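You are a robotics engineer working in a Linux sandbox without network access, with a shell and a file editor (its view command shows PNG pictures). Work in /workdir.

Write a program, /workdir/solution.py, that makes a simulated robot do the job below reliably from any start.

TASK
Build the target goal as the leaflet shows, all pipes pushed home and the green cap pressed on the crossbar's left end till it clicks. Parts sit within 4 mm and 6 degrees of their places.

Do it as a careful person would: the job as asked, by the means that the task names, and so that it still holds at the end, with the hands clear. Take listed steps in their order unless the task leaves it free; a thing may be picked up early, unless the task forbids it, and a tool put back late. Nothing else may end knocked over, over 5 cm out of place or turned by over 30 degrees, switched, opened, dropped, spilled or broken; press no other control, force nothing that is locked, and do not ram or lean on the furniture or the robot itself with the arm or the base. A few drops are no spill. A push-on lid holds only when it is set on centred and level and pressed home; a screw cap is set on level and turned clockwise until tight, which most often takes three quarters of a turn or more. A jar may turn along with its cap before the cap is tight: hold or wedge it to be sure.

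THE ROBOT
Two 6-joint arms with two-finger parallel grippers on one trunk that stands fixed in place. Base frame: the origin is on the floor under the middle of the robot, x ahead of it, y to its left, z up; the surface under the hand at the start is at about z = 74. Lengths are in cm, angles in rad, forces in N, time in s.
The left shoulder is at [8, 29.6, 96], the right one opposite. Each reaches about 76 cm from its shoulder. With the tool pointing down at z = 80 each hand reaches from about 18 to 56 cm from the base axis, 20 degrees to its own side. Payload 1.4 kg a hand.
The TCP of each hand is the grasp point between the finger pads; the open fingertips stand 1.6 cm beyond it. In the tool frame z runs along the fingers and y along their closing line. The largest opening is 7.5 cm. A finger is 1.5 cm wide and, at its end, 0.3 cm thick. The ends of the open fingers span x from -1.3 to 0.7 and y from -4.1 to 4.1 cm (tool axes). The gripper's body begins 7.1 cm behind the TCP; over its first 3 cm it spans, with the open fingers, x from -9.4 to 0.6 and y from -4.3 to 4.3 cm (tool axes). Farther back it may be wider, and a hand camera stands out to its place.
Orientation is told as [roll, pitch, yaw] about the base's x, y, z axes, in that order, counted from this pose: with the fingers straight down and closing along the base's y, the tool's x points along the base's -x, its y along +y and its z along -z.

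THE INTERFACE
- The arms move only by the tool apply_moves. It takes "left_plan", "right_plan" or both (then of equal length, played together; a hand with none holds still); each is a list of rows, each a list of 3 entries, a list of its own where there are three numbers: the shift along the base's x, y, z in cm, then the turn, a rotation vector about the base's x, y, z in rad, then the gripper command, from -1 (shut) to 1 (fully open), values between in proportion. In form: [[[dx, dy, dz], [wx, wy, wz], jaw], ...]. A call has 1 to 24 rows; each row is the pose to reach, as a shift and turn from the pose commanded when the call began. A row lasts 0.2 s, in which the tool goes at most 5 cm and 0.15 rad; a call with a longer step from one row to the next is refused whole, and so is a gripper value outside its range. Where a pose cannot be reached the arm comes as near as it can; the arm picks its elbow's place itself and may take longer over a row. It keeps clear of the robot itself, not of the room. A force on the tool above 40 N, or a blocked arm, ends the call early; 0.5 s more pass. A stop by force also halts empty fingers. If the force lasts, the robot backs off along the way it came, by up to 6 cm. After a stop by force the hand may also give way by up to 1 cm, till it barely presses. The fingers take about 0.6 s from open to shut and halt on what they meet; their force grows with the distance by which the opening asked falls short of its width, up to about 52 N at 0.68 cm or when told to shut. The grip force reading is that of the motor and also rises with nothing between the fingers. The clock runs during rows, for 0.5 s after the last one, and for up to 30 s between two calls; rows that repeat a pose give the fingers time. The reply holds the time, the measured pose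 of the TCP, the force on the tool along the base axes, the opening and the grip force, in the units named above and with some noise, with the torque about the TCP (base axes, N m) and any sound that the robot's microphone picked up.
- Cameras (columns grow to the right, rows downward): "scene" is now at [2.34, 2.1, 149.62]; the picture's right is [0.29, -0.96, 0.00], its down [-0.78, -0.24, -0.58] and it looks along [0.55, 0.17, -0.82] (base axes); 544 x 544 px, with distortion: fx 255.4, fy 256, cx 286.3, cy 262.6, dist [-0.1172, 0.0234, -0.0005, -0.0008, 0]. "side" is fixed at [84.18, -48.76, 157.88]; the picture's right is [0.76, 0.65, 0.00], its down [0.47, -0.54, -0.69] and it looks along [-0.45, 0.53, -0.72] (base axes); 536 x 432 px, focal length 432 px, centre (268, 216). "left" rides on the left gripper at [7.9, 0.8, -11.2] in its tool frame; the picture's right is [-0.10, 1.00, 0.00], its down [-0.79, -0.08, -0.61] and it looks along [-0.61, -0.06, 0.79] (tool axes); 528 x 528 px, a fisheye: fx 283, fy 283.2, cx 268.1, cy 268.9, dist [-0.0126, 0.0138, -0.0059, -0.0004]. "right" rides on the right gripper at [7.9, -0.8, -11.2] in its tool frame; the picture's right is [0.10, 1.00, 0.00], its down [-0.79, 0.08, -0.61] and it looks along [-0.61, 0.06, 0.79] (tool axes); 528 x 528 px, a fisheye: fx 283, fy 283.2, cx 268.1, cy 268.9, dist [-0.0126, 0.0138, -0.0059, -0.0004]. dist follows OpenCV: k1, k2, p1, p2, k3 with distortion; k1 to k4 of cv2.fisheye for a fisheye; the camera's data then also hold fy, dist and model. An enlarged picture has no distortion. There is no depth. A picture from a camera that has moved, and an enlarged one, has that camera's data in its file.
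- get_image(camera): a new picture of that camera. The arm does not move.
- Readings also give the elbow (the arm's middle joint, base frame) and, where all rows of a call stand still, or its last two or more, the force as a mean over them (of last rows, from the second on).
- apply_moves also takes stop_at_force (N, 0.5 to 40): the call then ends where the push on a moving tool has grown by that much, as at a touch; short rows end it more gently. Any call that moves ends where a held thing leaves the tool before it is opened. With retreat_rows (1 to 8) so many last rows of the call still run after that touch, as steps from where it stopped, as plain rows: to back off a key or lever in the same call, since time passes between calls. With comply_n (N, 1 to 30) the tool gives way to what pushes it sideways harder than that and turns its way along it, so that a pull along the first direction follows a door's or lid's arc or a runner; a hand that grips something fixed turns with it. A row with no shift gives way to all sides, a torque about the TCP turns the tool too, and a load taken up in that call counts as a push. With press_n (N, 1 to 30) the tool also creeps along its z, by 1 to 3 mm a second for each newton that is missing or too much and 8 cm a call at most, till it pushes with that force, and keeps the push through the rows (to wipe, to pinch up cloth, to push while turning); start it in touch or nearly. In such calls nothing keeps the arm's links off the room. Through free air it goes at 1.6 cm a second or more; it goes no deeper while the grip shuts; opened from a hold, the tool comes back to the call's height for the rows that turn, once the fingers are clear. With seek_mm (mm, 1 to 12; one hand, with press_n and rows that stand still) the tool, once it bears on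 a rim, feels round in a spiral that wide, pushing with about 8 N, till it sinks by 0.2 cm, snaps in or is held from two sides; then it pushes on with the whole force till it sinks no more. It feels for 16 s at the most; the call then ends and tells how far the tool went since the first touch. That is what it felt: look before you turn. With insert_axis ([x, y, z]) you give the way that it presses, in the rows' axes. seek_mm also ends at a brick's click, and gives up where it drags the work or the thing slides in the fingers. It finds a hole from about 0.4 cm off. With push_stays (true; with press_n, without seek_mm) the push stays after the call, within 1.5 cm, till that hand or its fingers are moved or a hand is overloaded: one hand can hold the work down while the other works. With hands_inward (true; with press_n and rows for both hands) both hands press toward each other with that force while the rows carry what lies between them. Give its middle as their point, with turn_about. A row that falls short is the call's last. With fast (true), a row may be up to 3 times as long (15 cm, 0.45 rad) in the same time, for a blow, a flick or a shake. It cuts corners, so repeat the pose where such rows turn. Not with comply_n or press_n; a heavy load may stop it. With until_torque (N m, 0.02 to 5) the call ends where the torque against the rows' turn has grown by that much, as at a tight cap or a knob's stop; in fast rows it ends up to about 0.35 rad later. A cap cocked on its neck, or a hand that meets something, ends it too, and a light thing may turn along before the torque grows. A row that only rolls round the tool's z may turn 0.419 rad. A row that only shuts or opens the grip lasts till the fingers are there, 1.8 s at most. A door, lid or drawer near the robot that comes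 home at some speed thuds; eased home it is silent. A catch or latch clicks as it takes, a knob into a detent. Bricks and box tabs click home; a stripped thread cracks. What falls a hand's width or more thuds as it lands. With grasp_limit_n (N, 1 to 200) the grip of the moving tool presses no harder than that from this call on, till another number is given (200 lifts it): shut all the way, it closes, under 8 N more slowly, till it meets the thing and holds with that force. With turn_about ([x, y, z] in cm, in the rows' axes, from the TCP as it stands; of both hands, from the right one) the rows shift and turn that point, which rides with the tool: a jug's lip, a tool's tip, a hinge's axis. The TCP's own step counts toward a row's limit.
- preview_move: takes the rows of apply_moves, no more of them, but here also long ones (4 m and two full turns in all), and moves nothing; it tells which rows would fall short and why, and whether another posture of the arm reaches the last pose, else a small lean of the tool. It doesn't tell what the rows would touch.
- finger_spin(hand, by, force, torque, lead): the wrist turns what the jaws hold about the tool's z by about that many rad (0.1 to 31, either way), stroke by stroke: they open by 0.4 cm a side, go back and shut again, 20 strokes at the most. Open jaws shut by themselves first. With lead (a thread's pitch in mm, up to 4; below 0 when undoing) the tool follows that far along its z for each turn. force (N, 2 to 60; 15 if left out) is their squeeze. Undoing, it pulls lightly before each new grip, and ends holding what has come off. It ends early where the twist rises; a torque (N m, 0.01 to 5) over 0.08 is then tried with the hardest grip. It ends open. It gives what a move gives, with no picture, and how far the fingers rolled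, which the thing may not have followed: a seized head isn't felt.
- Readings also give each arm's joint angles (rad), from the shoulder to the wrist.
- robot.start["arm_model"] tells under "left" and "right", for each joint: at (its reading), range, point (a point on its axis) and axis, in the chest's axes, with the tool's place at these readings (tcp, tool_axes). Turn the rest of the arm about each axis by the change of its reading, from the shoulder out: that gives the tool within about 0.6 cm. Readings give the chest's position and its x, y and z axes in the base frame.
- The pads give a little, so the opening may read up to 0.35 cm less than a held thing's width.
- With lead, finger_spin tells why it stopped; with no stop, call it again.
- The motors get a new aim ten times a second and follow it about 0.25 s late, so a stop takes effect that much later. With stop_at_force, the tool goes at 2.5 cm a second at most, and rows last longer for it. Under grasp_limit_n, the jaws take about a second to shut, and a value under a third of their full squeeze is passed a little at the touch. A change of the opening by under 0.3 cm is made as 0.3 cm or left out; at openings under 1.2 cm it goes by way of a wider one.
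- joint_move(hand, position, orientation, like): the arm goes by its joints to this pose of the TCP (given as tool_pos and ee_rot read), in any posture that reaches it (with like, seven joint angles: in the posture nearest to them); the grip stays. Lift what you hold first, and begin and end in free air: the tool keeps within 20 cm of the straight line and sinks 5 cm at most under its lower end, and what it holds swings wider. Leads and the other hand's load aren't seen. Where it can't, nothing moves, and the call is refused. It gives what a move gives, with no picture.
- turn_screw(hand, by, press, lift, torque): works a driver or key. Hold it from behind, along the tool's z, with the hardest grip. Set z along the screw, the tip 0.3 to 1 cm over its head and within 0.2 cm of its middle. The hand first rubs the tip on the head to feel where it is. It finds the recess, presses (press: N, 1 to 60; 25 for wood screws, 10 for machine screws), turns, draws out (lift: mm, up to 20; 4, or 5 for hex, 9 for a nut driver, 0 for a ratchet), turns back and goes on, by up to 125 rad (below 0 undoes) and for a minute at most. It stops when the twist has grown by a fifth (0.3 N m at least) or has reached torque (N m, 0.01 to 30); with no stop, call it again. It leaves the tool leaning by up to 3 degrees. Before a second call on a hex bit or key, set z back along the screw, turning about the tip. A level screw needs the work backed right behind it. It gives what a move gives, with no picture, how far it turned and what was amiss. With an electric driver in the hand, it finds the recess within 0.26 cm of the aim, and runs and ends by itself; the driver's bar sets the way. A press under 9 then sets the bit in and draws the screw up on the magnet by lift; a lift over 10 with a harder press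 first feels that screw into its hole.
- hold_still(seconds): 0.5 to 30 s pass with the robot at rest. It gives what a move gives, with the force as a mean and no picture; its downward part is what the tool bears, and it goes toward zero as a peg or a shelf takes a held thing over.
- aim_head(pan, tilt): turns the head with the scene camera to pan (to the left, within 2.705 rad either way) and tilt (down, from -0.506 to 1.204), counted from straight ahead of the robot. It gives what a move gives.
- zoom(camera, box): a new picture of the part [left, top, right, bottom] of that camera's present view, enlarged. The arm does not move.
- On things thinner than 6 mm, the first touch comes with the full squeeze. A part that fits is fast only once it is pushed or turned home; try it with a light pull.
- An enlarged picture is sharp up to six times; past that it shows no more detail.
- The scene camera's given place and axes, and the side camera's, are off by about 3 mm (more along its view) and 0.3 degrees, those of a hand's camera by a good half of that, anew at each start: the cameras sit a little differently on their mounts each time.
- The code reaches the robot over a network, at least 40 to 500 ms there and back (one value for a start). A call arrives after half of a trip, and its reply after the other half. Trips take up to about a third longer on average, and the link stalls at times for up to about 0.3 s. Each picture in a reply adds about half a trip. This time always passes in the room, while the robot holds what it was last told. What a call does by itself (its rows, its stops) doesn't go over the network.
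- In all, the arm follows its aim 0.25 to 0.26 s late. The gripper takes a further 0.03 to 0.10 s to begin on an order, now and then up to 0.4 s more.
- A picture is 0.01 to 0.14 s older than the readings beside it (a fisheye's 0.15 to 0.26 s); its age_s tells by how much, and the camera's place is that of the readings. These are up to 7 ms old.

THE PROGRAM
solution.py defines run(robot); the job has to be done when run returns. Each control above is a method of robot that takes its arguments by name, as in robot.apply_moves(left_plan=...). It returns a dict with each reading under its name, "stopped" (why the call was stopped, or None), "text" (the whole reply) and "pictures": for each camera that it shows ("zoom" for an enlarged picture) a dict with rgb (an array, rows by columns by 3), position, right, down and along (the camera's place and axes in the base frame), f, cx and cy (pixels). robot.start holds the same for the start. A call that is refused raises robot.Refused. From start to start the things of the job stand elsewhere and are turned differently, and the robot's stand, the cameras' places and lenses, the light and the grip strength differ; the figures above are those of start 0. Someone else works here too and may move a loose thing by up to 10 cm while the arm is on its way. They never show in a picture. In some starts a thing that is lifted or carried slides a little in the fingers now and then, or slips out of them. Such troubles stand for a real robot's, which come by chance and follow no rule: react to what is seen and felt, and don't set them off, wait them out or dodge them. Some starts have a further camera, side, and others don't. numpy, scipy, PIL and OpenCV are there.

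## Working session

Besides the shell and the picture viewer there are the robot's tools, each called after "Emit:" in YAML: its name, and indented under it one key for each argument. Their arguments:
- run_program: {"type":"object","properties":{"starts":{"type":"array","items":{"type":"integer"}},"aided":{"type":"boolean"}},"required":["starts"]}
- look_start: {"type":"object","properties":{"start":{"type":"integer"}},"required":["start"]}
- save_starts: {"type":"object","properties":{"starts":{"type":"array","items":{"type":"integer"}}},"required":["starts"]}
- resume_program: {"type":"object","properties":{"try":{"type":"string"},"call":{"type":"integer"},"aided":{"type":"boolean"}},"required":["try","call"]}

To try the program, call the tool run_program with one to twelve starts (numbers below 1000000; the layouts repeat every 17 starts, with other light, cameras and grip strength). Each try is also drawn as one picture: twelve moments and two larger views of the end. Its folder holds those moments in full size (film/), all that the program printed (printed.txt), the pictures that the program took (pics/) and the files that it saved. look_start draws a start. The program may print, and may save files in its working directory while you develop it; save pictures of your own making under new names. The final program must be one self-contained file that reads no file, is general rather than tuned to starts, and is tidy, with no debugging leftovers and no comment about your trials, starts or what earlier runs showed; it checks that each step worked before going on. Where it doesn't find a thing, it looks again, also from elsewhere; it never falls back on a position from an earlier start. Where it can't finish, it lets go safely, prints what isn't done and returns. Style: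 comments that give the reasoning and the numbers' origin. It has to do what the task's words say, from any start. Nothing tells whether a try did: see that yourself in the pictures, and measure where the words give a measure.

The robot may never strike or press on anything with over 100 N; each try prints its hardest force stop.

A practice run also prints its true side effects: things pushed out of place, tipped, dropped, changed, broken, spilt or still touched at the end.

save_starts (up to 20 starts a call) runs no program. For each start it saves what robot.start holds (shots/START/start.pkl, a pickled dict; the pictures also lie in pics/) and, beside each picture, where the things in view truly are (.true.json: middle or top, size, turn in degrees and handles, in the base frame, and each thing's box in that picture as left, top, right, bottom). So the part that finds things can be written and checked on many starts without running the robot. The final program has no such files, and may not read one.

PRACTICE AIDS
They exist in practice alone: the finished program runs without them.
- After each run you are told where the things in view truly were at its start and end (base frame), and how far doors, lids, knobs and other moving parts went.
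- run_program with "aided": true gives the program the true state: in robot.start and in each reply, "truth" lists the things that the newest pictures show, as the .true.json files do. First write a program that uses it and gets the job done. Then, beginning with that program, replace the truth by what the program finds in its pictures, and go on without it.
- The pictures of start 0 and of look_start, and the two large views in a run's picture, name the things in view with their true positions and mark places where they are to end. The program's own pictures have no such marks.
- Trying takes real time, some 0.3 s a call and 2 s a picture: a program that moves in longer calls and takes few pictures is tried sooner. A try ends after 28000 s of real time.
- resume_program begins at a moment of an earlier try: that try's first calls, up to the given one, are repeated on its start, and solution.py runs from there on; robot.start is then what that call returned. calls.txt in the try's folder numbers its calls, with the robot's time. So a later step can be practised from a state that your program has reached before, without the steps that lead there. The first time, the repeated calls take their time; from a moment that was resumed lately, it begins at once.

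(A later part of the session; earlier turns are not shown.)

```bash
cd /workdir && cat src/30_belief.py src/40_vision.py
```

```text
# ======================================================================================
# What is known about the room: one Kalman filter over the poses of the parts, the hands
# and the cameras. Keeping them together matters, since the offset between a held part
# and its seat is known far better than where either of them is.
# ======================================================================================


def sigmas(shift_by, turn_by):
    return np.r_[np.broadcast_to(shift_by, 3), np.broadcast_to(turn_by, 3)]


class Belief:
    def __init__(self):
        self.P = np.zeros((0, 0))
        self.unknowns = []

    def add(self, unknown, sigma):
        n = len(self.P)
        self.P = np.pad(self.P, (0, len(sigma)))
        self.P[n:, n:] = np.diag(np.square(sigma))
        self.unknowns.append(unknown)
        return slice(n, len(self.P))

    def save(self):
        return self.P.copy(), [u.value.copy() for u in self.unknowns]

    def restore(self, saved, step=None):
        """Goes back to a saved state, moved by `step` if one is given."""
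        self.P = saved[0].copy()
        for unknown, value in zip(self.unknowns, saved[1]):
            unknown.value = value.copy() if step is None else unknown.moved(value, step[unknown.slot])

    def observe(self, H, miss, sigma):
        """Takes in that H times the unknowns should change by `miss`, give or take `sigma`."""
        gain = self.P @ H.T @ inv(H @ self.P @ H.T + np.diag(np.square(sigma)))
        self.restore(self.save(), gain @ miss)
        shrink = gain @ H @ self.P
        self.P -= (shrink + shrink.T) / 2


class Node:
    """An uncertain pose (`value`) relative to a parent, or to the base if it has none."""

    def __init__(self, belief, value, sigma, parent=None):
        self.belief, self.value, self.parent = belief, value, parent
        self.slot = belief.add(self, sigma)

    @staticmethod
    def moved(value, step):
        return value @ pose(step[:3], rot(step[3:]))

    @property
    def pose(self):
        return self.value if self.parent is None else self.parent.pose @ self.value

    def motion(self):
        """How it moves, in base axes, with each of the filter's unknowns."""
        G = np.zeros((6, len(self.belief.P))) if self.parent is None else self.parent.motion()
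        G[:, self.slot] += adjoint(self.pose)
        return G

    def loosen(self, shift_by, turn_by, frame=None):
        """Admits that it may have moved, along and about the axes of `frame`."""
        A = np.eye(6) if frame is None else adjoint(inv(self.pose) @ frame)
        self.belief.P[self.slot, self.slot] += A @ np.diag(sigmas(shift_by, turn_by) ** 2) @ A.T

    def fade(self, keep, sigma):
        """Lets an offset decay toward nought, with `sigma` as its lasting scatter."""
        P = self.belief.P
        self.value = between(np.eye(4), self.value, keep)
        P[self.slot] *= keep
        P[:, self.slot] *= keep
        P[self.slot, self.slot] += np.diag(sigma ** 2) * (1 - keep ** 2)

    def place(self, value, parent=None):
        """Forgets all about it and sets it anew."""
        self.value, self.parent = value, parent
        self.belief.P[self.slot] = 0
        self.belief.P[:, self.slot] = 0

    def attach(self, parent):
        """From now on it rides with another parent; it stays where it is."""
        T, G, P = self.pose, self.motion(), self.belief.P
        if parent is not None:
            G -= parent.motion()
        F = adjoint(inv(T)) @ G
        self.parent, self.value = parent, T if parent is None else inv(parent.pose) @ T
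        rows = F @ P
        P[self.slot], P[:, self.slot] = rows, rows.T
        P[self.slot, self.slot] = rows @ F.T

    def doubt(self, frame, other=None):
        """Standard deviations of its pose against another node, in the axes of `frame`."""
        G = adjoint(inv(frame)) @ (self.motion() - (0 if other is None else other.motion()))
        return np.sqrt(np.maximum(np.diag(G @ self.belief.P @ G.T), 0))


class Part(Node):
    def __init__(self, belief, name, kind):
        super().__init__(belief, np.eye(4), np.zeros(6))
        self.name, self.kind, self.solids = name, kind, kind.solids
        self.colour = kind.solids[0].colour
        self.round = len(kind.twins) > 2
        self.is_pipe = self.round and self.colour == "white"
        self.skin = skin_of(kind.solids, 1.5)
        self.middle = (self.skin.min(axis=0) + self.skin.max(axis=0)) / 2
        self.reach = norm(self.skin - self.middle, axis=1).max()
        self.known = False      # its place is known
        self.fitted = False     # it is part of the goal
        self.holder = None      # the arm that carries it
        self.as_grasped = self.value     # its pose in that arm's hand when the fingers closed
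        self.hints = []         # poses at which to look first if it is lost

    @property
    def centre(self):
        return apply(self.pose, self.middle)

    def unsettle(self, scale=1.0):
        """Admits a multiple of the shift (cm) and turn (degrees) that commonly goes unnoticed."""
        if self.holder:          # the pads leave it free to slide and swing between them
            shift_by, turn_by, axes = (0.15, 0.02, 0.15), (0.3, 2, 0.3), self.holder.hand.pose
        elif self.parent:        # seated on the goal
            shift_by, turn_by, axes = 0.04, 0.3, shift(self.centre)
        else:
            shift_by, turn_by, axes = (0.12, 0.12, 0.03), (0.2, 0.2, 1.2), shift(self.centre)
        self.loosen(np.multiply(shift_by, scale), np.multiply(turn_by, scale * DEG), axes)

    def pierces(self, other):
        return distance_to(other.solids, apply(inv(other.pose) @ self.pose, self.skin)).min() < -0.6

    def lose(self):
        """Admits that it is not where it was thought to be."""
        self.hints = [self.pose]
        self.place(self.pose)
        self.known, self.holder = False, None

    def relabel(self, twin):
        """Counts its pose from another of the turns that look the same."""
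        A, P = adjoint(inv(twin)), self.belief.P
        self.value, self.as_grasped = self.value @ twin, self.as_grasped @ twin
        P[self.slot] = A @ P[self.slot]
        P[:, self.slot] = P[:, self.slot] @ A.T

    def pin(self, points, other, direction, values, sigma):
        """Takes in where some of its points lie along a direction of another node or the base."""
        frame = np.eye(4) if other is None else other.pose
        points = apply(inv(frame) @ self.pose, points)
        G = adjoint(inv(frame)) @ (self.motion() - (0 if other is None else other.motion()))
        H = np.c_[direction + 0 * points, np.cross(points, direction)] @ G
        self.belief.observe(H, values - points @ direction, np.full(len(points), sigma))


# ======================================================================================
# Pictures, and fitting the parts' edges to them.
# ======================================================================================

# Hue (middle and half width, degrees) and least saturation of the kit's colours.
HUES = {"red": (0, 13, 0.5), "orange": (20, 10, 0.66), "yellow": (51, 12, 0.68),
        "green": (120, 56, 0.25), "blue": (222, 25, 0.36)}
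# The share of a part's edge points that fit a picture, the same on its worst side, and their number.
Fit = namedtuple("Fit", "share worst points")
FITS = 0.42                  # a wrong pose seldom gets this share, a right one nearly always
ABSENT = 0.25                # below this share a part just isn't there
EDGE_BIAS = np.array([0.4, 0.25, 0.25, 0.2, 0.2])    # pixels, see refine()
BINS = 8                     # edge directions told apart in the coarse search


def ramp(value, low, high):
    return np.clip((value - low) / (high - low), 0, 1)


def sample(image, uv):
    """Bilinear values of an image at a 2-d array of places."""
    return cv2.remap(image, uv.astype(np.float32), None, cv2.INTER_LINEAR,
                     borderMode=cv2.BORDER_REPLICATE)


def camera_pose(picture):
    axes = np.array([picture["right"], picture["down"], picture["along"]]).T
    return pose(picture["position"], Rotation.from_matrix(axes).as_matrix())


def white_balance(picture):
    """Gains that undo a camera's colour cast: the palest things in sight are white or grey."""
    pixels = np.asarray(picture["rgb"], float).reshape(-1, 3)
    pixels = pixels[pixels.max(axis=1) < 248]
    paleness = pixels.min(axis=1)
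    white = np.median(pixels[paleness >= np.quantile(paleness, 0.97)], axis=0)
    return np.clip(white.mean() / white, 0.88, 1.14)


class Lens:
    """The projection of one picture."""

    def __init__(self, picture):
        self.f = np.array([picture["f"], picture.get("fy") or picture["f"]])
        self.c = np.array([picture["cx"], picture["cy"]]) - 0.5   # to pixel indices
        self.dist, self.fisheye = picture.get("dist"), picture.get("model") == "fisheye"
        self.size = np.array(picture["rgb"].shape[1::-1])

    def project(self, points):
        """Pixels of points given in the camera's axes; far outside for those behind it."""
        xy, z = points[..., :2], points[..., 2:]
        if self.fisheye:
            r = norm(xy, axis=-1, keepdims=True) + 1e-9
            angle = np.arctan2(r, z)
            bent = angle * np.polyval([*self.dist[::-1], 1], np.minimum(angle, 1.4) ** 2)
            return xy / r * bent * self.f + self.c
        xy = np.where(z > 0.1, xy / np.maximum(z, 0.1), 50.0)
        if self.dist is not None:
            k1, k2, p1, p2, k3 = self.dist
            x, y = xy[..., :1], xy[..., 1:]
            rr = np.minimum(x * x + y * y, 3.0)
            xy = (xy * (1 + rr * (k1 + rr * (k2 + rr * k3)) + 2 * (p1 * y + p2 * x))
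                  + rr * np.array([p2, p1]))
        return xy * self.f + self.c

    def shows(self, uv, margin=3):
        inside = np.all((uv > margin) & (uv < self.size - 1 - margin), axis=-1)
        if self.fisheye:     # the lens leaves the picture's corners black
            inside &= norm(uv - self.c, axis=-1) < 0.56 * self.size[0] - margin
        return inside


class View(Lens):
    """A picture, the node of the camera that took it, and maps of its edges and colours."""

    def __init__(self, picture, camera, balance=(1, 1, 1)):
        super().__init__(picture)
        self.camera = camera
        self.rgb = np.asarray(picture["rgb"], np.float32) * np.float32(balance)
        self.smooth = cv2.GaussianBlur(self.rgb, (0, 0), 0.9)
        self.gx = cv2.Scharr(self.smooth, cv2.CV_32F, 1, 0, scale=1 / 32)
        self.gy = cv2.Scharr(self.smooth, cv2.CV_32F, 0, 1, scale=1 / 32)
        # Most of a picture is plain, so a low quantile of the slope measures the grain.
        self.grain = max(0.25, float(np.quantile(np.hypot(self.gx, self.gy)[::3, ::3], 0.35)))
        # A grey table may pass for white or black, but a part is still lighter or darker than it.
        self.shades = {"white": np.log(self.smooth.min(axis=2) + 20), "black": -np.log(self.smooth.max(axis=2) + 20)}
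        self._colours, self._distances = {}, None

    @property
    def eye(self):
        return self.camera.pose[:3, 3]

    def pixels(self, points):
        return self.project(apply(inv(self.camera.pose), points))

    def index(self, uv):
        """Indices of the nearest pixels in the flattened picture."""
        uv = np.clip(uv + 0.5, 0, self.size - 1).astype(np.int32)
        return uv[..., 1] * self.size[0] + uv[..., 0]

    def colour(self, name):
        """How well each pixel suits a colour of the kit, from 0 to 1."""
        if name not in self._colours:
            hue, sat, val = cv2.split(cv2.cvtColor(self.smooth / 255, cv2.COLOR_RGB2HSV))
            if name == "white":
                like = ramp(-sat, -0.36, -0.22) * ramp(val, 0.15, 0.33)
            elif name == "black":
                like = ramp(-val, -0.46, -0.32) * ramp(-sat * val, -0.19, -0.11)
            else:
                middle, width, least = HUES[name]
                off = np.abs((hue - middle + 180) % 360 - 180)
                least = least - 0.15 * ramp(val, 0.93, 1)        # glare washes colours out
                like = ramp(width - off, -3, 2) * ramp(sat - least, -0.08, 0.04) * ramp(sat * val, 0.04, 0.1)
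            self._colours[name] = like.astype(np.float32)
        return self._colours[name]

    def distances(self):
        """For each edge direction, the distance of each pixel from such an edge."""
        if self._distances is None:
            strongest = np.argmax(self.gx ** 2 + self.gy ** 2, axis=2)[..., None]
            gx, gy = (np.take_along_axis(g, strongest, 2)[..., 0] for g in (self.gx, self.gy))
            low = 1.2 + 1.5 * self.grain
            edge = cv2.Canny(np.int16(gx * 50), np.int16(gy * 50), low * 50, low * 100, L2gradient=True) > 0
            angle = np.arctan2(gy, gx) * BINS / np.pi
            self._distances = np.array([
                cv2.distanceTransform(
                    np.uint8(~(edge & (np.abs((angle - k + BINS / 2) % BINS - BINS / 2) < 1))),
                    cv2.DIST_L2, 3) for k in range(BINS)])
        return self._distances


def hidden(points, eye, blockers):
    """Which points are hidden by any of the blockers, each (pose, solids, growth)."""
    result = np.zeros(len(points), bool)
    rays = unit(points - eye)
    for T, solids, grow in blockers:
        back = inv(T)
        local, local_eye, local_rays = apply(back, points), apply(back, eye), rays @ T[:3, :3]
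        for solid in solids:
            to = solid.centre - local_eye
            near = (to @ to - (local_rays @ to) ** 2 < (solid.reach + abs(grow) * 2) ** 2) & ~result
            if near.any():
                result[near] = solid.hides(local[near], local_eye, grow)
    return result


class Edges:
    """Points along the edges of a part that a view should show, some pixels apart."""

    def __init__(self, view, part, blockers=(), T=None, spacing=5.0):
        T = part.pose if T is None else T
        eye = view.eye
        local_eye = apply(inv(T), eye)
        self.view, self.part = view, part
        columns = [[], [], [], [], []]
        for solid in part.solids:
            if solid.colour:
                step = spacing * max(norm(solid.centre - local_eye) - solid.reach / 2, 5) / view.f[0]
                for points, tangent, out, outline in solid.edges(local_eye, step):
                    n = len(points)
                    values = (points, np.broadcast_to(tangent, (n, 3)), np.broadcast_to(out, (n, 3)),
                              np.broadcast_to(outline, n), np.full(n, solid.colour))
                    for column, value in zip(columns, values):
                        column.append(value)
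        columns = [np.concatenate(column) for column in columns]
        points = apply(T, columns[0])
        keep = view.shows(view.pixels(points))
        keep[keep] = ~hidden(points[keep], eye, [(T, part.solids, -0.02), *blockers])
        self.points, self.tangents, self.outward, self.outline, self.colours = (c[keep] for c in columns)
        self.project(T)

    def __len__(self):
        return len(self.points)

    def project(self, T):
        """Sets the points' pixels, normals, and pixel motion per motion of the part."""
        to_camera = inv(self.view.camera.pose) @ T
        points = apply(to_camera, self.points)
        self.uv = self.view.project(points)
        slope = np.stack([self.view.project(points + 1e-3 * axis) - self.uv
                          for axis in to_camera[:3, :3].T], axis=2) * 1e3
        along = unit(np.einsum("nij,nj->ni", slope, self.tangents))
        normal = along[:, ::-1] * [1, -1]
        outward = np.einsum("nij,nj,ni->n", slope, self.outward, normal)
        self.normal = normal * np.where(outward < 0, -1, 1)[:, None]
        self.flow = np.concatenate([slope, np.cross(self.points[:, None], slope)], axis=2)

    def motion(self):
        """How the part moves against the camera, in its own axes, with each unknown."""
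        return adjoint(inv(self.part.pose)) @ (self.part.motion() - self.view.camera.motion())

    def colour_at(self, offsets):
        """How well the picture suits the part's colour at these offsets along each normal."""
        like = np.zeros((len(self), len(offsets)))
        for name in set(self.colours):
            pick = self.colours == name
            like[pick] = sample(self.view.colour(name), self.across(offsets)[pick])
        return like

    def across(self, offsets):
        return self.uv[:, None] + offsets[None, :, None] * self.normal[:, None]

    def match(self, reach):
        """Offset along its normal of each point's likeliest edge, and a weight from 0 to 1."""
        view, rows = self.view, np.arange(len(self))
        offsets = np.arange(-np.ceil(reach) - 1, np.ceil(reach) + 2)
        tangent = self.normal[:, ::-1] * [1, -1]
        line = self.across(offsets)
        gx, gy = (sum(sample(g, line + k * tangent[:, None]) for k in (-1.2, 0, 1.2)) / 3
                  for g in (view.gx, view.gy))
        nx, ny = self.normal[:, 0, None, None], self.normal[:, 1, None, None]
        rise = gx * nx + gy * ny
        across, along = norm(rise, axis=2), norm(gx * ny - gy * nx, axis=2)
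        before, here, after = across[:, :-2], across[:, 1:-1], across[:, 2:]
        floor = 0.6 + 2.0 * view.grain
        good = (here >= before) & (here > after) & (here > floor) & (along[:, 1:-1] < 0.45 * here)
        # An outline has the part's colour inside it, and that of a black part can't darken outward.
        coloured = np.maximum(*(self.colour_at(offsets[1:-1] - depth) for depth in (2, 4))) > 0.3
        darkens = (self.colours == "black")[:, None] & (rise[:, 1:-1].sum(axis=2) < -12)
        good &= ~self.outline[:, None] | coloured & ~darkens
        strength = good * here / (here + 3 * floor)
        best = np.argmax(strength * np.sqrt(here) * np.exp(-(offsets[1:-1] / reach) ** 2), axis=1)
        a, b, c = before[rows, best], here[rows, best], after[rows, best]
        peak = np.clip((a - c) / np.minimum(2 * (a - 2 * b + c), -1e-6), -0.5, 0.5)
        return offsets[1:-1][best] + peak, strength[rows, best]

    def contrast(self, uv, depth, pick):
        """For each row of trial pixels, how clearly (0 to 1) the part's colour ends at each picked point."""
        inside, outside = (self.view.index(uv + k * depth * self.normal[pick]) for k in (-1, 1))
        result = np.zeros(inside.shape)
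        for name in set(self.colours[pick]):
            some, like = self.colours[pick] == name, self.view.colour(name).ravel()
            shade = self.view.shades.get(name, like).ravel()
            result[:, some] = like[inside[:, some]] * ramp(shade[inside[:, some]] - shade[outside[:, some]], 0.05, 0.3)
        return result

    def misfit(self, uv, reach, pick):
        """Mean cost of the picked points for each row of trial pixels: 0 if edges and colours suit."""
        view, normal, index = self.view, self.normal[pick], self.view.index
        bins = np.round(np.arctan2(normal[:, 1], normal[:, 0]) * BINS / np.pi).astype(np.int32) % BINS
        cost = np.minimum(view.distances().ravel()[index(uv) + bins * view.size.prod()] / reach, 1)
        for name in set(self.colours[pick]):
            rim = (self.colours[pick] == name) & self.outline[pick]
            like = view.colour(name).ravel()
            cost[:, rim] += 0.6 * (1 - like[index(uv[:, rim] - 3 * normal[rim])])
            if name != "white":
                cost[:, rim] += 0.3 * like[index(uv[:, rim] + 3 * normal[rim])]
        return cost.mean(axis=1)


def coarse_step(belief, edge_sets, rng):
    """Searches the poses that the belief allows for the one whose edges suit the picture
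    best, by narrowing a cloud of random trials, and returns the step to it."""
    total = sum(len(e) for e in edge_sets)
    picks = [rng.permutation(len(e))[:max(8, 200 * len(e) // total)] for e in edge_sets]
    flow = np.concatenate([(e.flow[k] @ e.motion()).reshape(-1, len(belief.P))
                           for e, k in zip(edge_sets, picks)])
    variance, axes = np.linalg.eigh(belief.P)
    root = axes * np.sqrt(np.maximum(variance, 0))
    variance, axes = np.linalg.eigh((flow @ root).T @ (flow @ root) / (len(flow) / 2))
    sway = np.sqrt(variance[variance > 1.0])         # pixels per standard deviation
    if len(sway) == 0 or sway.max() < 2:
        return np.zeros(len(belief.P))
    basis = root @ axes[:, variance > 1.0]
    moves = np.float32(flow @ basis)
    reach = np.clip(sway.max() / 3, 3, 14)
    trials = rng.normal(size=(int(np.clip(200 * sway.max(), 600, 5000)), len(sway))) * 1.4
    trials[0] = 0
    while True:
        shifts = (np.float32(trials) @ moves.T).reshape(len(trials), -1, 2)
        cost, start = 0.004 * np.sum(trials ** 2, axis=1), 0
        for e, k in zip(edge_sets, picks):
            uv = np.float32(e.uv[k]) + shifts[:, start:start + len(k)]
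            cost += e.misfit(uv, reach, k) * len(k) / shifts.shape[1]
            start += len(k)
        best = trials[np.argsort(cost)[:30]]
        if reach < 2.2:
            return basis @ best[0]
        reach *= 0.75
        scatter = rng.normal(size=(600, len(sway))) * np.minimum(0.6 * reach / sway, 0.7)
        trials = np.vstack([best, np.repeat(best, 20, axis=0) + scatter])


def refine(belief, edge_sets, prior, step, reaches):
    """Iterated Kalman update from the edges found near the predicted ones."""
    P = prior[0]
    for reach in reaches:
        belief.restore(prior, step)
        blocks = []
        for e in edge_sets:
            e.project(e.part.pose)
            # Blur, glare and shading make a part look a little fatter, shifted or squashed. No
            # number of points averages that out, so these are five more unknowns.
            nx, ny = e.normal.T
            J = np.c_[np.einsum("nij,ni->nj", e.flow, e.normal),
                      e.outline, nx, ny, nx * nx - ny * ny, 2 * nx * ny]
            blocks.append((J, *e.match(reach)))
        G = np.vstack([e.motion() for e in edge_sets])
        GP = G @ P
        S, start = GP @ G.T, G @ step
        change = np.zeros((len(blocks), 11))
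        for width in (2 * reach, reach, max(0.6 * reach, 1.5)):
            info, pull, biases = np.zeros_like(S), np.zeros(len(S)), []
            for i, ((J, offset, weight), e) in enumerate(zip(blocks, edge_sets)):
                k = slice(6 * i, 6 * i + 6)
                w = weight * np.maximum(1 - ((offset - J @ change[i]) / width) ** 2, 0) ** 2
                sums = (J.T * w) @ np.c_[J, offset]
                biases.append(inv(sums[6:, 6:11] + np.diag(EDGE_BIAS ** -2)) @ sums[6:])
                sums = sums[:6] - sums[:6, 6:11] @ biases[-1]
                H, g = sums[:, :6], sums[:, 11]
                # The model, too, is only good to 0.1 mm and 0.1 degree.
                A = adjoint(shift(e.points.mean(axis=0)))
                damp = inv(np.eye(6) + H @ A @ np.diag(sigmas(0.01, 0.1 * DEG) ** 2) @ A.T)
                info[k, k], pull[k] = damp @ H, damp @ (g + H @ start[k])
            gain = inv(np.eye(len(S)) + info @ S)
            change[:, :6] = (S @ gain @ pull - start).reshape(-1, 6)
            change[:, 6:] = [bias[:, 11] - bias[:, :6] @ c[:6] for bias, c in zip(biases, change)]
        step = GP.T @ gain @ pull
    belief.restore(prior, step)
    shrink = GP.T @ gain @ info @ GP
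    belief.P = P - (shrink + shrink.T) / 2
    return step


def worst_side(scores, normals):
    """The lowest mean score among the sides of an outline. A pipe's long sides fit wherever it
    is along its axis, so its ends have to be judged on their own."""
    sides = np.maximum(normals @ ROUND[::2, :2, 0].T, 0) ** 4
    return np.min((scores @ sides + 0.5) / (sides.sum(axis=0) + 1), axis=-1)


def best_places(edges, pick, T, places, scale):
    """Shifts the outline of a part at pose T to places 1 cm apart, then more finely around the best
    of them. Returns the few poses that suit best, each with its cost."""
    edges.project(shift(places.mean(axis=0)) @ T)
    for steps in ([0], [-0.33, 0, 0.33]):
        places = (places[:, None] + list(itertools.product(steps, steps, [0]))).reshape(-1, 3)
        uv = edges.view.pixels(places[:, None] + apply(T, edges.points[pick]))
        contrast = edges.contrast(uv, 0.6 * scale, pick)
        costs = (edges.misfit(uv, scale, pick) - contrast.mean(axis=1)
                 - worst_side(contrast, edges.normal[pick]) / 2)
        order = np.argsort(costs)[:10]
        places = places[order]
    return [(cost, shift(place) @ T) for cost, place in zip(costs[order], places)]


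def agreement(edges):
    """How well a part lies on the edges of a view."""
    edges.project(edges.part.pose)
    offset, weight = edges.match(2.5)
    fits, rim = (weight > 0) & (np.abs(offset) < 1.2 + edges.view.f[0] / 1500), edges.outline
    counts = np.where(rim, 1.0, 0.4)                 # creases are often too faint to see
    if edges.part.is_pipe:       # only the last 2 cm show at which end the crossbar has its collar
        rim = rim & (np.abs(edges.points[:, 2] - edges.part.middle[2]) > edges.part.middle[2] - 2)
    return Fit(np.average(fits, weights=counts), worst_side(fits[rim], edges.normal[rim]), len(fits))


def overall(fits):
    """One Fit for several: a geometric mean, so that a good one can't make up for a bad one."""
    if not fits:
        return Fit(0.5, 0.3, 0)
    share, worst, points = np.array(list(fits)).T
    means = np.exp(np.average(np.log(np.maximum([share, worst], 0.05)), 1, np.minimum(points, 80)))
    return Fit(*means, points.sum())


def fit(belief, views, parts, blockers, rng):
    """Updates the belief from the edges of these parts in all the views at once, leaving out
    parts that fit badly. Returns the Fit of each part in sight."""
    def trace():
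        sets = [Edges(view, part, [b[1:] for b in around if b[0] is not part])
                for view in views for around in [blockers(view.camera)] for part in parts]
        return [e for e in sets if len(e) >= 10]

    prior, results = belief.save(), {}
    while sets := trace():
        step = coarse_step(belief, sets, rng)
        for reaches in ((5, 3.5), (2.5, 2)):
            belief.restore(prior, step)
            sets = trace() or sets
            step = refine(belief, sets, prior, step, reaches)
        seen = [part for part in parts if any(e.part is part for e in sets)]
        results.update({part: overall([agreement(e) for e in sets if e.part is part]) for part in seen})
        parts = [part for part in seen if results[part].share > FITS]
        if parts == seen:
            break
        belief.restore(prior)
    return results
```

```bash
cd /workdir && cat devtail.py exp/f2.py exp/f1.py lg.sh build.sh ed.py replay.py; cat resume.txt
```

```text
# ---------------------------------------------------------------- development only
import pickle,sys,os,time,types,io,glob,traceback,shutil
from PIL import Image
np.set_printoptions(precision=2,suppress=True,linewidth=200)
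_G=globals()
class _P(pickle.Pickler):
    def persistent_id(s,o):
        if isinstance(o,type) and _G.get(o.__name__) is o: return o.__name__
        if isinstance(o,Tap): return 'TAP'
def _load(f,tap):
    u=pickle.Unpickler(open(f,'rb')); u.persistent_load=lambda n: tap if n=='TAP' else _G[n]; return u.load()
_LOG=[None];_T0=time.time()
def log(*a):
    if _LOG[0] is None: _LOG[0]=open('log.txt','w')
    print('%4d'%(time.time()-_T0),'#%d'%Tap.n,*a,file=_LOG[0],flush=True)
class Tap:
    n=0
    def __init__(s,r): s.r=r; s.start=r.start; s.Refused=r.Refused; s.calls=[]; s.truth={}
    def __getattr__(s,name):
        def f(**k):
            t=time.time(); r=getattr(s.r,name)(**k); Tap.n+=1
            d=dict(r); d['pictures']={a:{x:y for x,y in v.items() if x!='rgb'} for a,v in r.get('pictures',{}).items()}
            s.calls.append((Tap.n,name,k,d,time.time()-t)); s.last=r
            odd=[l for l in r['text'].split('\n')[1:] if not l.startswith(('left_','right_','chest','head','left joints','right joints'))]
            if name not in('zoom','get_image') and (odd or r['stopped']): log('  REPLY',odd,r['stopped'])
            return r
        return f
def checkpoint(job,tag):
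    _P(open('cp_%04d.pkl'%Tap.n,'wb')).dump((job,Tap.n,tag)); log('CHECKPOINT',tag)
def overlay(view,sets,k=1):
    im=np.ascontiguousarray(np.clip(view.rgb,0,255).astype(np.uint8))
    for e in sets:
        if not len(e): continue
        off,w=e.match(2.5)
        for p,o,ww in zip(e.uv,off,w):
            cv2.circle(im,tuple(np.round(p*8).astype(int).tolist()),6,(0,255,0) if ww>0 and abs(o)<1.2 else (255,0,255),-1,cv2.LINE_AA,3)
    return im
def wrap(cls,name,before=None,after=None):
    if not hasattr(cls,name): return
    f=getattr(cls,name)
    def g(s,*a,**k):
        c=before(s,*a,**k) if before else None
        t=time.time(); r=f(s,*a,**k)
        if after: after(s,r,c,time.time()-t,*a,**k)
        return r
    setattr(cls,name,g)
def _refit(s,r,c,dt,views,parts,*a,**k):
    if QUIET[0] or not r: return
    cams=[[n for n,c in s.cameras.items() if c is v.camera][0] for v in views]
    log('  view',*['%s%d'%(c[0],v.f[0]) for c,v in zip(cams,views)],'n%d'%(NS[0]-c),' '.join('%s:%d/%d'%(p.name.replace(' ','')[:6],v[0]*100,v[1]*100) for p,v in r.items()))
    for view in views:
        b=s.blockers(view.camera)
        if len(parts)==1 or view.f[0]<300 or cams[0]=='scene': Image.fromarray(overlay(view,[Edges(view,p,[x[1:] for x in b if x[0] is not p]) for p in s.known if view.shows(view.pixels(apply(p.pose,p.skin))).any()])).save('ov_%04d.jpg'%view.n,quality=88)
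NS=[0]
wrap(Room,'study',before=lambda *a:NS.__setitem__(0,NS[0]+1))
wrap(Room,'refit',before=lambda *a:NS[0],after=_refit)
wrap(Room,'snap',after=lambda s,r,*a,**k:setattr(r,'n',Tap.n))
QUIET=[0]
def _sb(s,part,*a): QUIET[0]=1; SC.clear()
def _sa(s,r,c,dt,part,*a): QUIET[0]=0; log('search',part.name,part.known,part.centre,'z',part.pose[:3,2],np.array(SC),'%.0fs'%dt)
SC=[]
wrap(Room,'search',_sb,_sa); wrap(Room,'suppose',after=lambda s,r,*a:SC.append(r))
wrap(Part,'lose',before=lambda s:log('LOST',s.name,s.centre))
def _sbinit(s,*a): log('SETBACK',*a); Exception.__init__(s,*a)
Setback.__init__=_sbinit
def gname(g):
    R=g.tool[:3,:3]; return 'at%s z%s x%s w%.1f'%(g.tool[:3,3].round(1),R[:,2].round(1),R[:,0].round(1),g.width)
def _route(s,r,c,dt,part,*a):
    log('route',part.name,part.centre,r[0],r[1].name if r[0]=='pick' else '',gname(r[2]) if r[0] in('pick','pass') else '','%.1fs'%dt)
wrap(Planner,'route',after=_route)
MOVES=[]
def _follow(s,r,c,dt,arm,post,*a,**k):
    post=np.atleast_2d(post); e=arm.q-post[-1]; MOVES.append((arm.name,c,post,arm.q,arm.motors,arm.weight(arm.q),Tap.n))
    log('  move',arm.name,len(post),arm.hand.pose[:3,3],'err',arm.hand.pose[:3,3]-arm.tool_at(post[-1])[:3,3],'dq',((post[-1]-c[0])*1e3).round().astype(int),'e',(e*1e3).round().astype(int),'F',arm.force.round(0))
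wrap(Rig,'follow',before=lambda s,arm,*a,**k:(arm.q,arm.motors,arm.slack),after=_follow)
wrap(Rig,'grip',after=lambda s,r,c,dt,arm,*a,**k:log('  grip',arm.name,a,arm.opening,s.robot.last[arm.name+'_grip_force']))
def from_truth(job,truth):
    names={'goal frame':'frame','post pad':'pad','tee fitting':'tee','slip cap':'black cap','net panel':'net'}
    for t in truth:
        n=names.get(t['name'],t['name']);c=np.array(t['centre']);R=rot(Z*(t['yaw']+90)*DEG)
        T=pose(c,R@rot(-Y*90*DEG))@shift(-Z*t['size'][2]/2) if t['tilt']>45 else pose((c[0],c[1],t['foot_top_z'][0]),R)
        p=[p for p in job.parts if p.name==n and not p.known][0]
        p.place(T);p.loosen((.1,.1,.03),(.001,.001,.5*DEG),shift(c));p.known=True
    job.note_stands()
def side(job,point,half=14):
    c=job.robot.start['pictures'].get('side')
    if c is None: return
    l=apply(inv(camera_pose(c)),point); u,v=Lens(c).project(l[None])[0]; h=int(half*c['f']/l[2]); u=int(np.clip(u,h,536-h));v=int(np.clip(v,h,432-h))
    Image.fromarray(job.robot.zoom(camera='side',box=[u-h,v-h,u+h,v+h])['pictures']['zoom']['rgb']).save('ov_%04d.jpg'%Tap.n)
def run(robot):
    tap=Tap(robot)
    try:
        shutil.copy('/workdir/solution.py','solution_used.py')
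        if robot.start.get('clock',1)>0:
            job,Tap.n,tag=_load(open('/workdir/resume.txt').read().strip(),tap)
            tap.start=pickle.load(open(os.path.dirname(open('/workdir/resume.txt').read().strip())+'/start.pkl','rb'))
        else: job,tag=None,None
        pickle.dump(tap.start,open('start.pkl','wb'))
        experiment(tap,job,tag)
    except Exception: log(traceback.format_exc()); print(traceback.format_exc()[-150:])
    finally: pickle.dump((tap.calls,MOVES),open('calls.pkl','wb'))
def _watch(s,r,c,dt,part,seat,*a,**k):
    o=seat.offset(part); log('OFFSET',o[0],o[1]/DEG,'gates',np.array(seat.gates),'doubt',part.doubt(part.pose,seat.hosts[0])*sigmas(1,1/DEG))
wrap(Worker,'watch',after=_watch)
def _press(s,r,c,dt,part,seat,force,*a,**k):
    o=seat.offset(part); log('  press',force,'F',part.holder.force.round(1),o[0],o[1]/DEG,part.holder.opening)
wrap(Worker,'press',after=_press)
def truth_report(job):
    """believed against true places, frame axes"""
    t=job.robot.last.get('truth')
    if not t: return
    names={'goal frame':'frame','post pad':'pad','tee fitting':'tee','slip cap':'black cap','net panel':'net'}
    fr=[x for x in t if x['name']=='goal frame']
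    if not fr: return
    c=np.array(fr[0]['centre']); F=pose((c[0],c[1],74),rot(Z*(fr[0]['yaw']+90)*DEG))
    log('TRUE frame',c,fr[0]['yaw'],fr[0]['tilt'],'believed',job.frame.pose[:3,3])
    for p in job.parts[2:]:
        if p.fitted:
            xs=[x for x in t if names.get(x['name'],x['name'])==p.name]
            if xs:
                x=min(xs,key=lambda x:norm(np.array(x['centre'])-p.centre))
                log('TRUE',p.name,apply(inv(F),x['centre']),'yaw %.1f tilt %.1f'%(x['yaw']-fr[0]['yaw'],x['tilt']),np.array(x['foot_top_z'])-74,'believed',apply(inv(job.frame.pose),p.centre),rotvec((inv(job.frame.pose)@p.pose)[:3,:3])/DEG)
wrap(Worker,'inspect',after=lambda s,r,c,dt,part,seat,*a:log('END',seat.offset(part)[0],seat.offset(part)[1]/DEG))
_si=Seat.__init__
Seat.__init__=lambda s,f,m,*a,**k:_si(s,f,m,*a,**k) if m else None
TRIES=3
def experiment(robot,job,tag):
    if job is None:
        job=Worker(robot); job.prepare(); tag=0
        Image.fromarray(np.uint8(np.clip(job.snap('scene',[apply(job.leaflet.pose,(3,-9,5))],13).rgb,0,255))).save('leaflet.jpg')
        checkpoint(job,0)
    for p,(n,k) in zip(job.parts,kit()): p.kind=k
    for i,(name,seat) in enumerate(job.steps()):
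        if i<tag or name not in('long pipe','tee','crossbar','green cap'): continue
        log('STEP',i,name)
        job.complete(name,seat)
        side(job,job.frame.centre+8*Z,20); truth_report(job)
        checkpoint(job,i+1)
    for a in job.arms: job.park(a)
    job.review(job.snap('scene',[job.frame.centre+8*Z],20)); truth_report(job); log('DONE')
def experiment(robot,job,tag):
    if job is None:
        job=Worker(robot); job.prepare(); tag=0
        Image.fromarray(np.uint8(np.clip(job.snap('scene',[apply(job.leaflet.pose,(3,-9,5))],13).rgb,0,255))).save('leaflet.jpg')
        checkpoint(job,0)
    for p,(n,k) in zip(job.parts,kit()): p.kind=k
    for i,(name,seat) in enumerate(job.steps()):
        if i<tag: continue
        log('STEP',i,name)
        job.complete(name,seat)
        side(job,job.frame.centre+8*Z,20); truth_report(job)
        checkpoint(job,i+1)
    for a in job.arms: job.park(a)
    job.review(job.snap('scene',[job.frame.centre+8*Z],20)); truth_report(job); log('DONE')
#!/bin/bash
# lg.sh run [from-call] [to-call] [pattern]
awk -v a=${2:-0} -v b=${3:-99999} '{n=substr($2,2)+0; if($2!~/^#/)n=last; last=n; if(n>=a&&n<=b)print}' /workdir/runs/$1*/log.txt | grep -E "${4:-STEP|route|OFFSET|press|END|REPLY|grip|SETB|Error}" | sed -e 's/gates.*//' -e 's/  */ /g' -e 's/^ *[0-9]* #/#/' | cut -c1-${W:-150}
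#!/bin/bash
# build.sh [experiment]  -> solution.py
cd /workdir
if [ -z "$1" ]; then cat src/*.py > solution.py; else cat src/*.py devtail.py exp/$1.py > solution.py; fi
python3 -c "import ast;ast.parse(open('/workdir/solution.py').read())"
import glob
def sub(key,old,new):
    f=glob.glob(f'/workdir/src/{key}*.py')[0] if key[0].isdigit() else key
    s=open(f).read(); assert s.count(old)==1,(f,s.count(old),old[:60]); open(f,'w').write(s.replace(old,new))
def span(key,a,b,new):
    f=glob.glob(f'/workdir/src/{key}*.py')[0] if key[0].isdigit() else key
    s=open(f).read(); assert s.count(a)==1,(f,s.count(a),a); i=s.index(a); j=s.index(b,i+1) if b else len(s); open(f,'w').write(s[:i]+new+s[j:])
"""replay.py run from_call stop1,stop2,...  : replays recorded replies through the run's own code; pickles the job just before the given calls"""
import os; os.environ.setdefault('OPENBLAS_NUM_THREADS','1')
import sys,glob,json,pickle,numpy as np
from PIL import Image
def picmap(d):
    calls,_=pickle.load(open(d+'/calls.pkl','rb'))
    fs=sorted([f for f in glob.glob(d+'/pics/*.json') if not os.path.basename(f).startswith('000_')],key=lambda f:int(os.path.basename(f).split('_')[0]))
    ns=[c[0] for c in calls if c[3]['pictures']]
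    return calls,dict(zip(ns,fs[len(fs)-len(ns):]))
if __name__=='__main__':
    d=os.path.abspath(glob.glob('runs/'+sys.argv[1]+'*')[0]); stops=[int(x) for x in sys.argv[2].split(',')]
    calls,pm=picmap(d); calls={c[0]:c for c in calls}
    G={'__name__':'sol'}; exec(compile(open(d+'/solution_used.py').read(),'sol','exec'),G)
    os.makedirs('tmp/rp',exist_ok=True); os.chdir('tmp/rp')
    class Done(BaseException): pass
    J=[None]
    class Fake:
        start=pickle.load(open(d+'/start.pkl','rb'))
        class Refused(Exception): pass
        def __getattr__(s,name):
            def f(**k):
                n=G['Tap'].n+1
                if n in stops:
                    G['_P'](open('../st_%s_%d.pkl'%(sys.argv[1],n),'wb')).dump((J[0],n,0)); stops.remove(n)
                    if not stops or any(n<c<min(stops) for c in cps): raise Done
                c=calls[n]; assert c[1]==name,(n,name,c[1])
                r=dict(c[3]); r['pictures']={a:dict(v,rgb=np.array(Image.open(pm[n][:-4]+'png').convert('RGB'))) for a,v in r['pictures'].items()}
                return r
            return f
    cps=[int(f[-8:-4]) for f in glob.glob(d+'/cp_*.pkl')]
    G['Room'].study=G['Room'].study.__closure__[2].cell_contents
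    while stops:
        tap=G['Tap'](Fake()); c=[c for c in cps if c<min(stops)]
        if c: J[0],G['Tap'].n,tag=G['_load'](d+'/cp_%04d.pkl'%max(c),tap); job=J[0]
        else:
            job=tag=None; init=G['Worker'].__init__
            def i2(s,r): init(s,r); J[0]=s
            G['Worker'].__init__=i2
        try: G['experiment'](tap,job,tag)
        except Done: pass
/workdir/runs/012_start10/cp_0364.pkl
```

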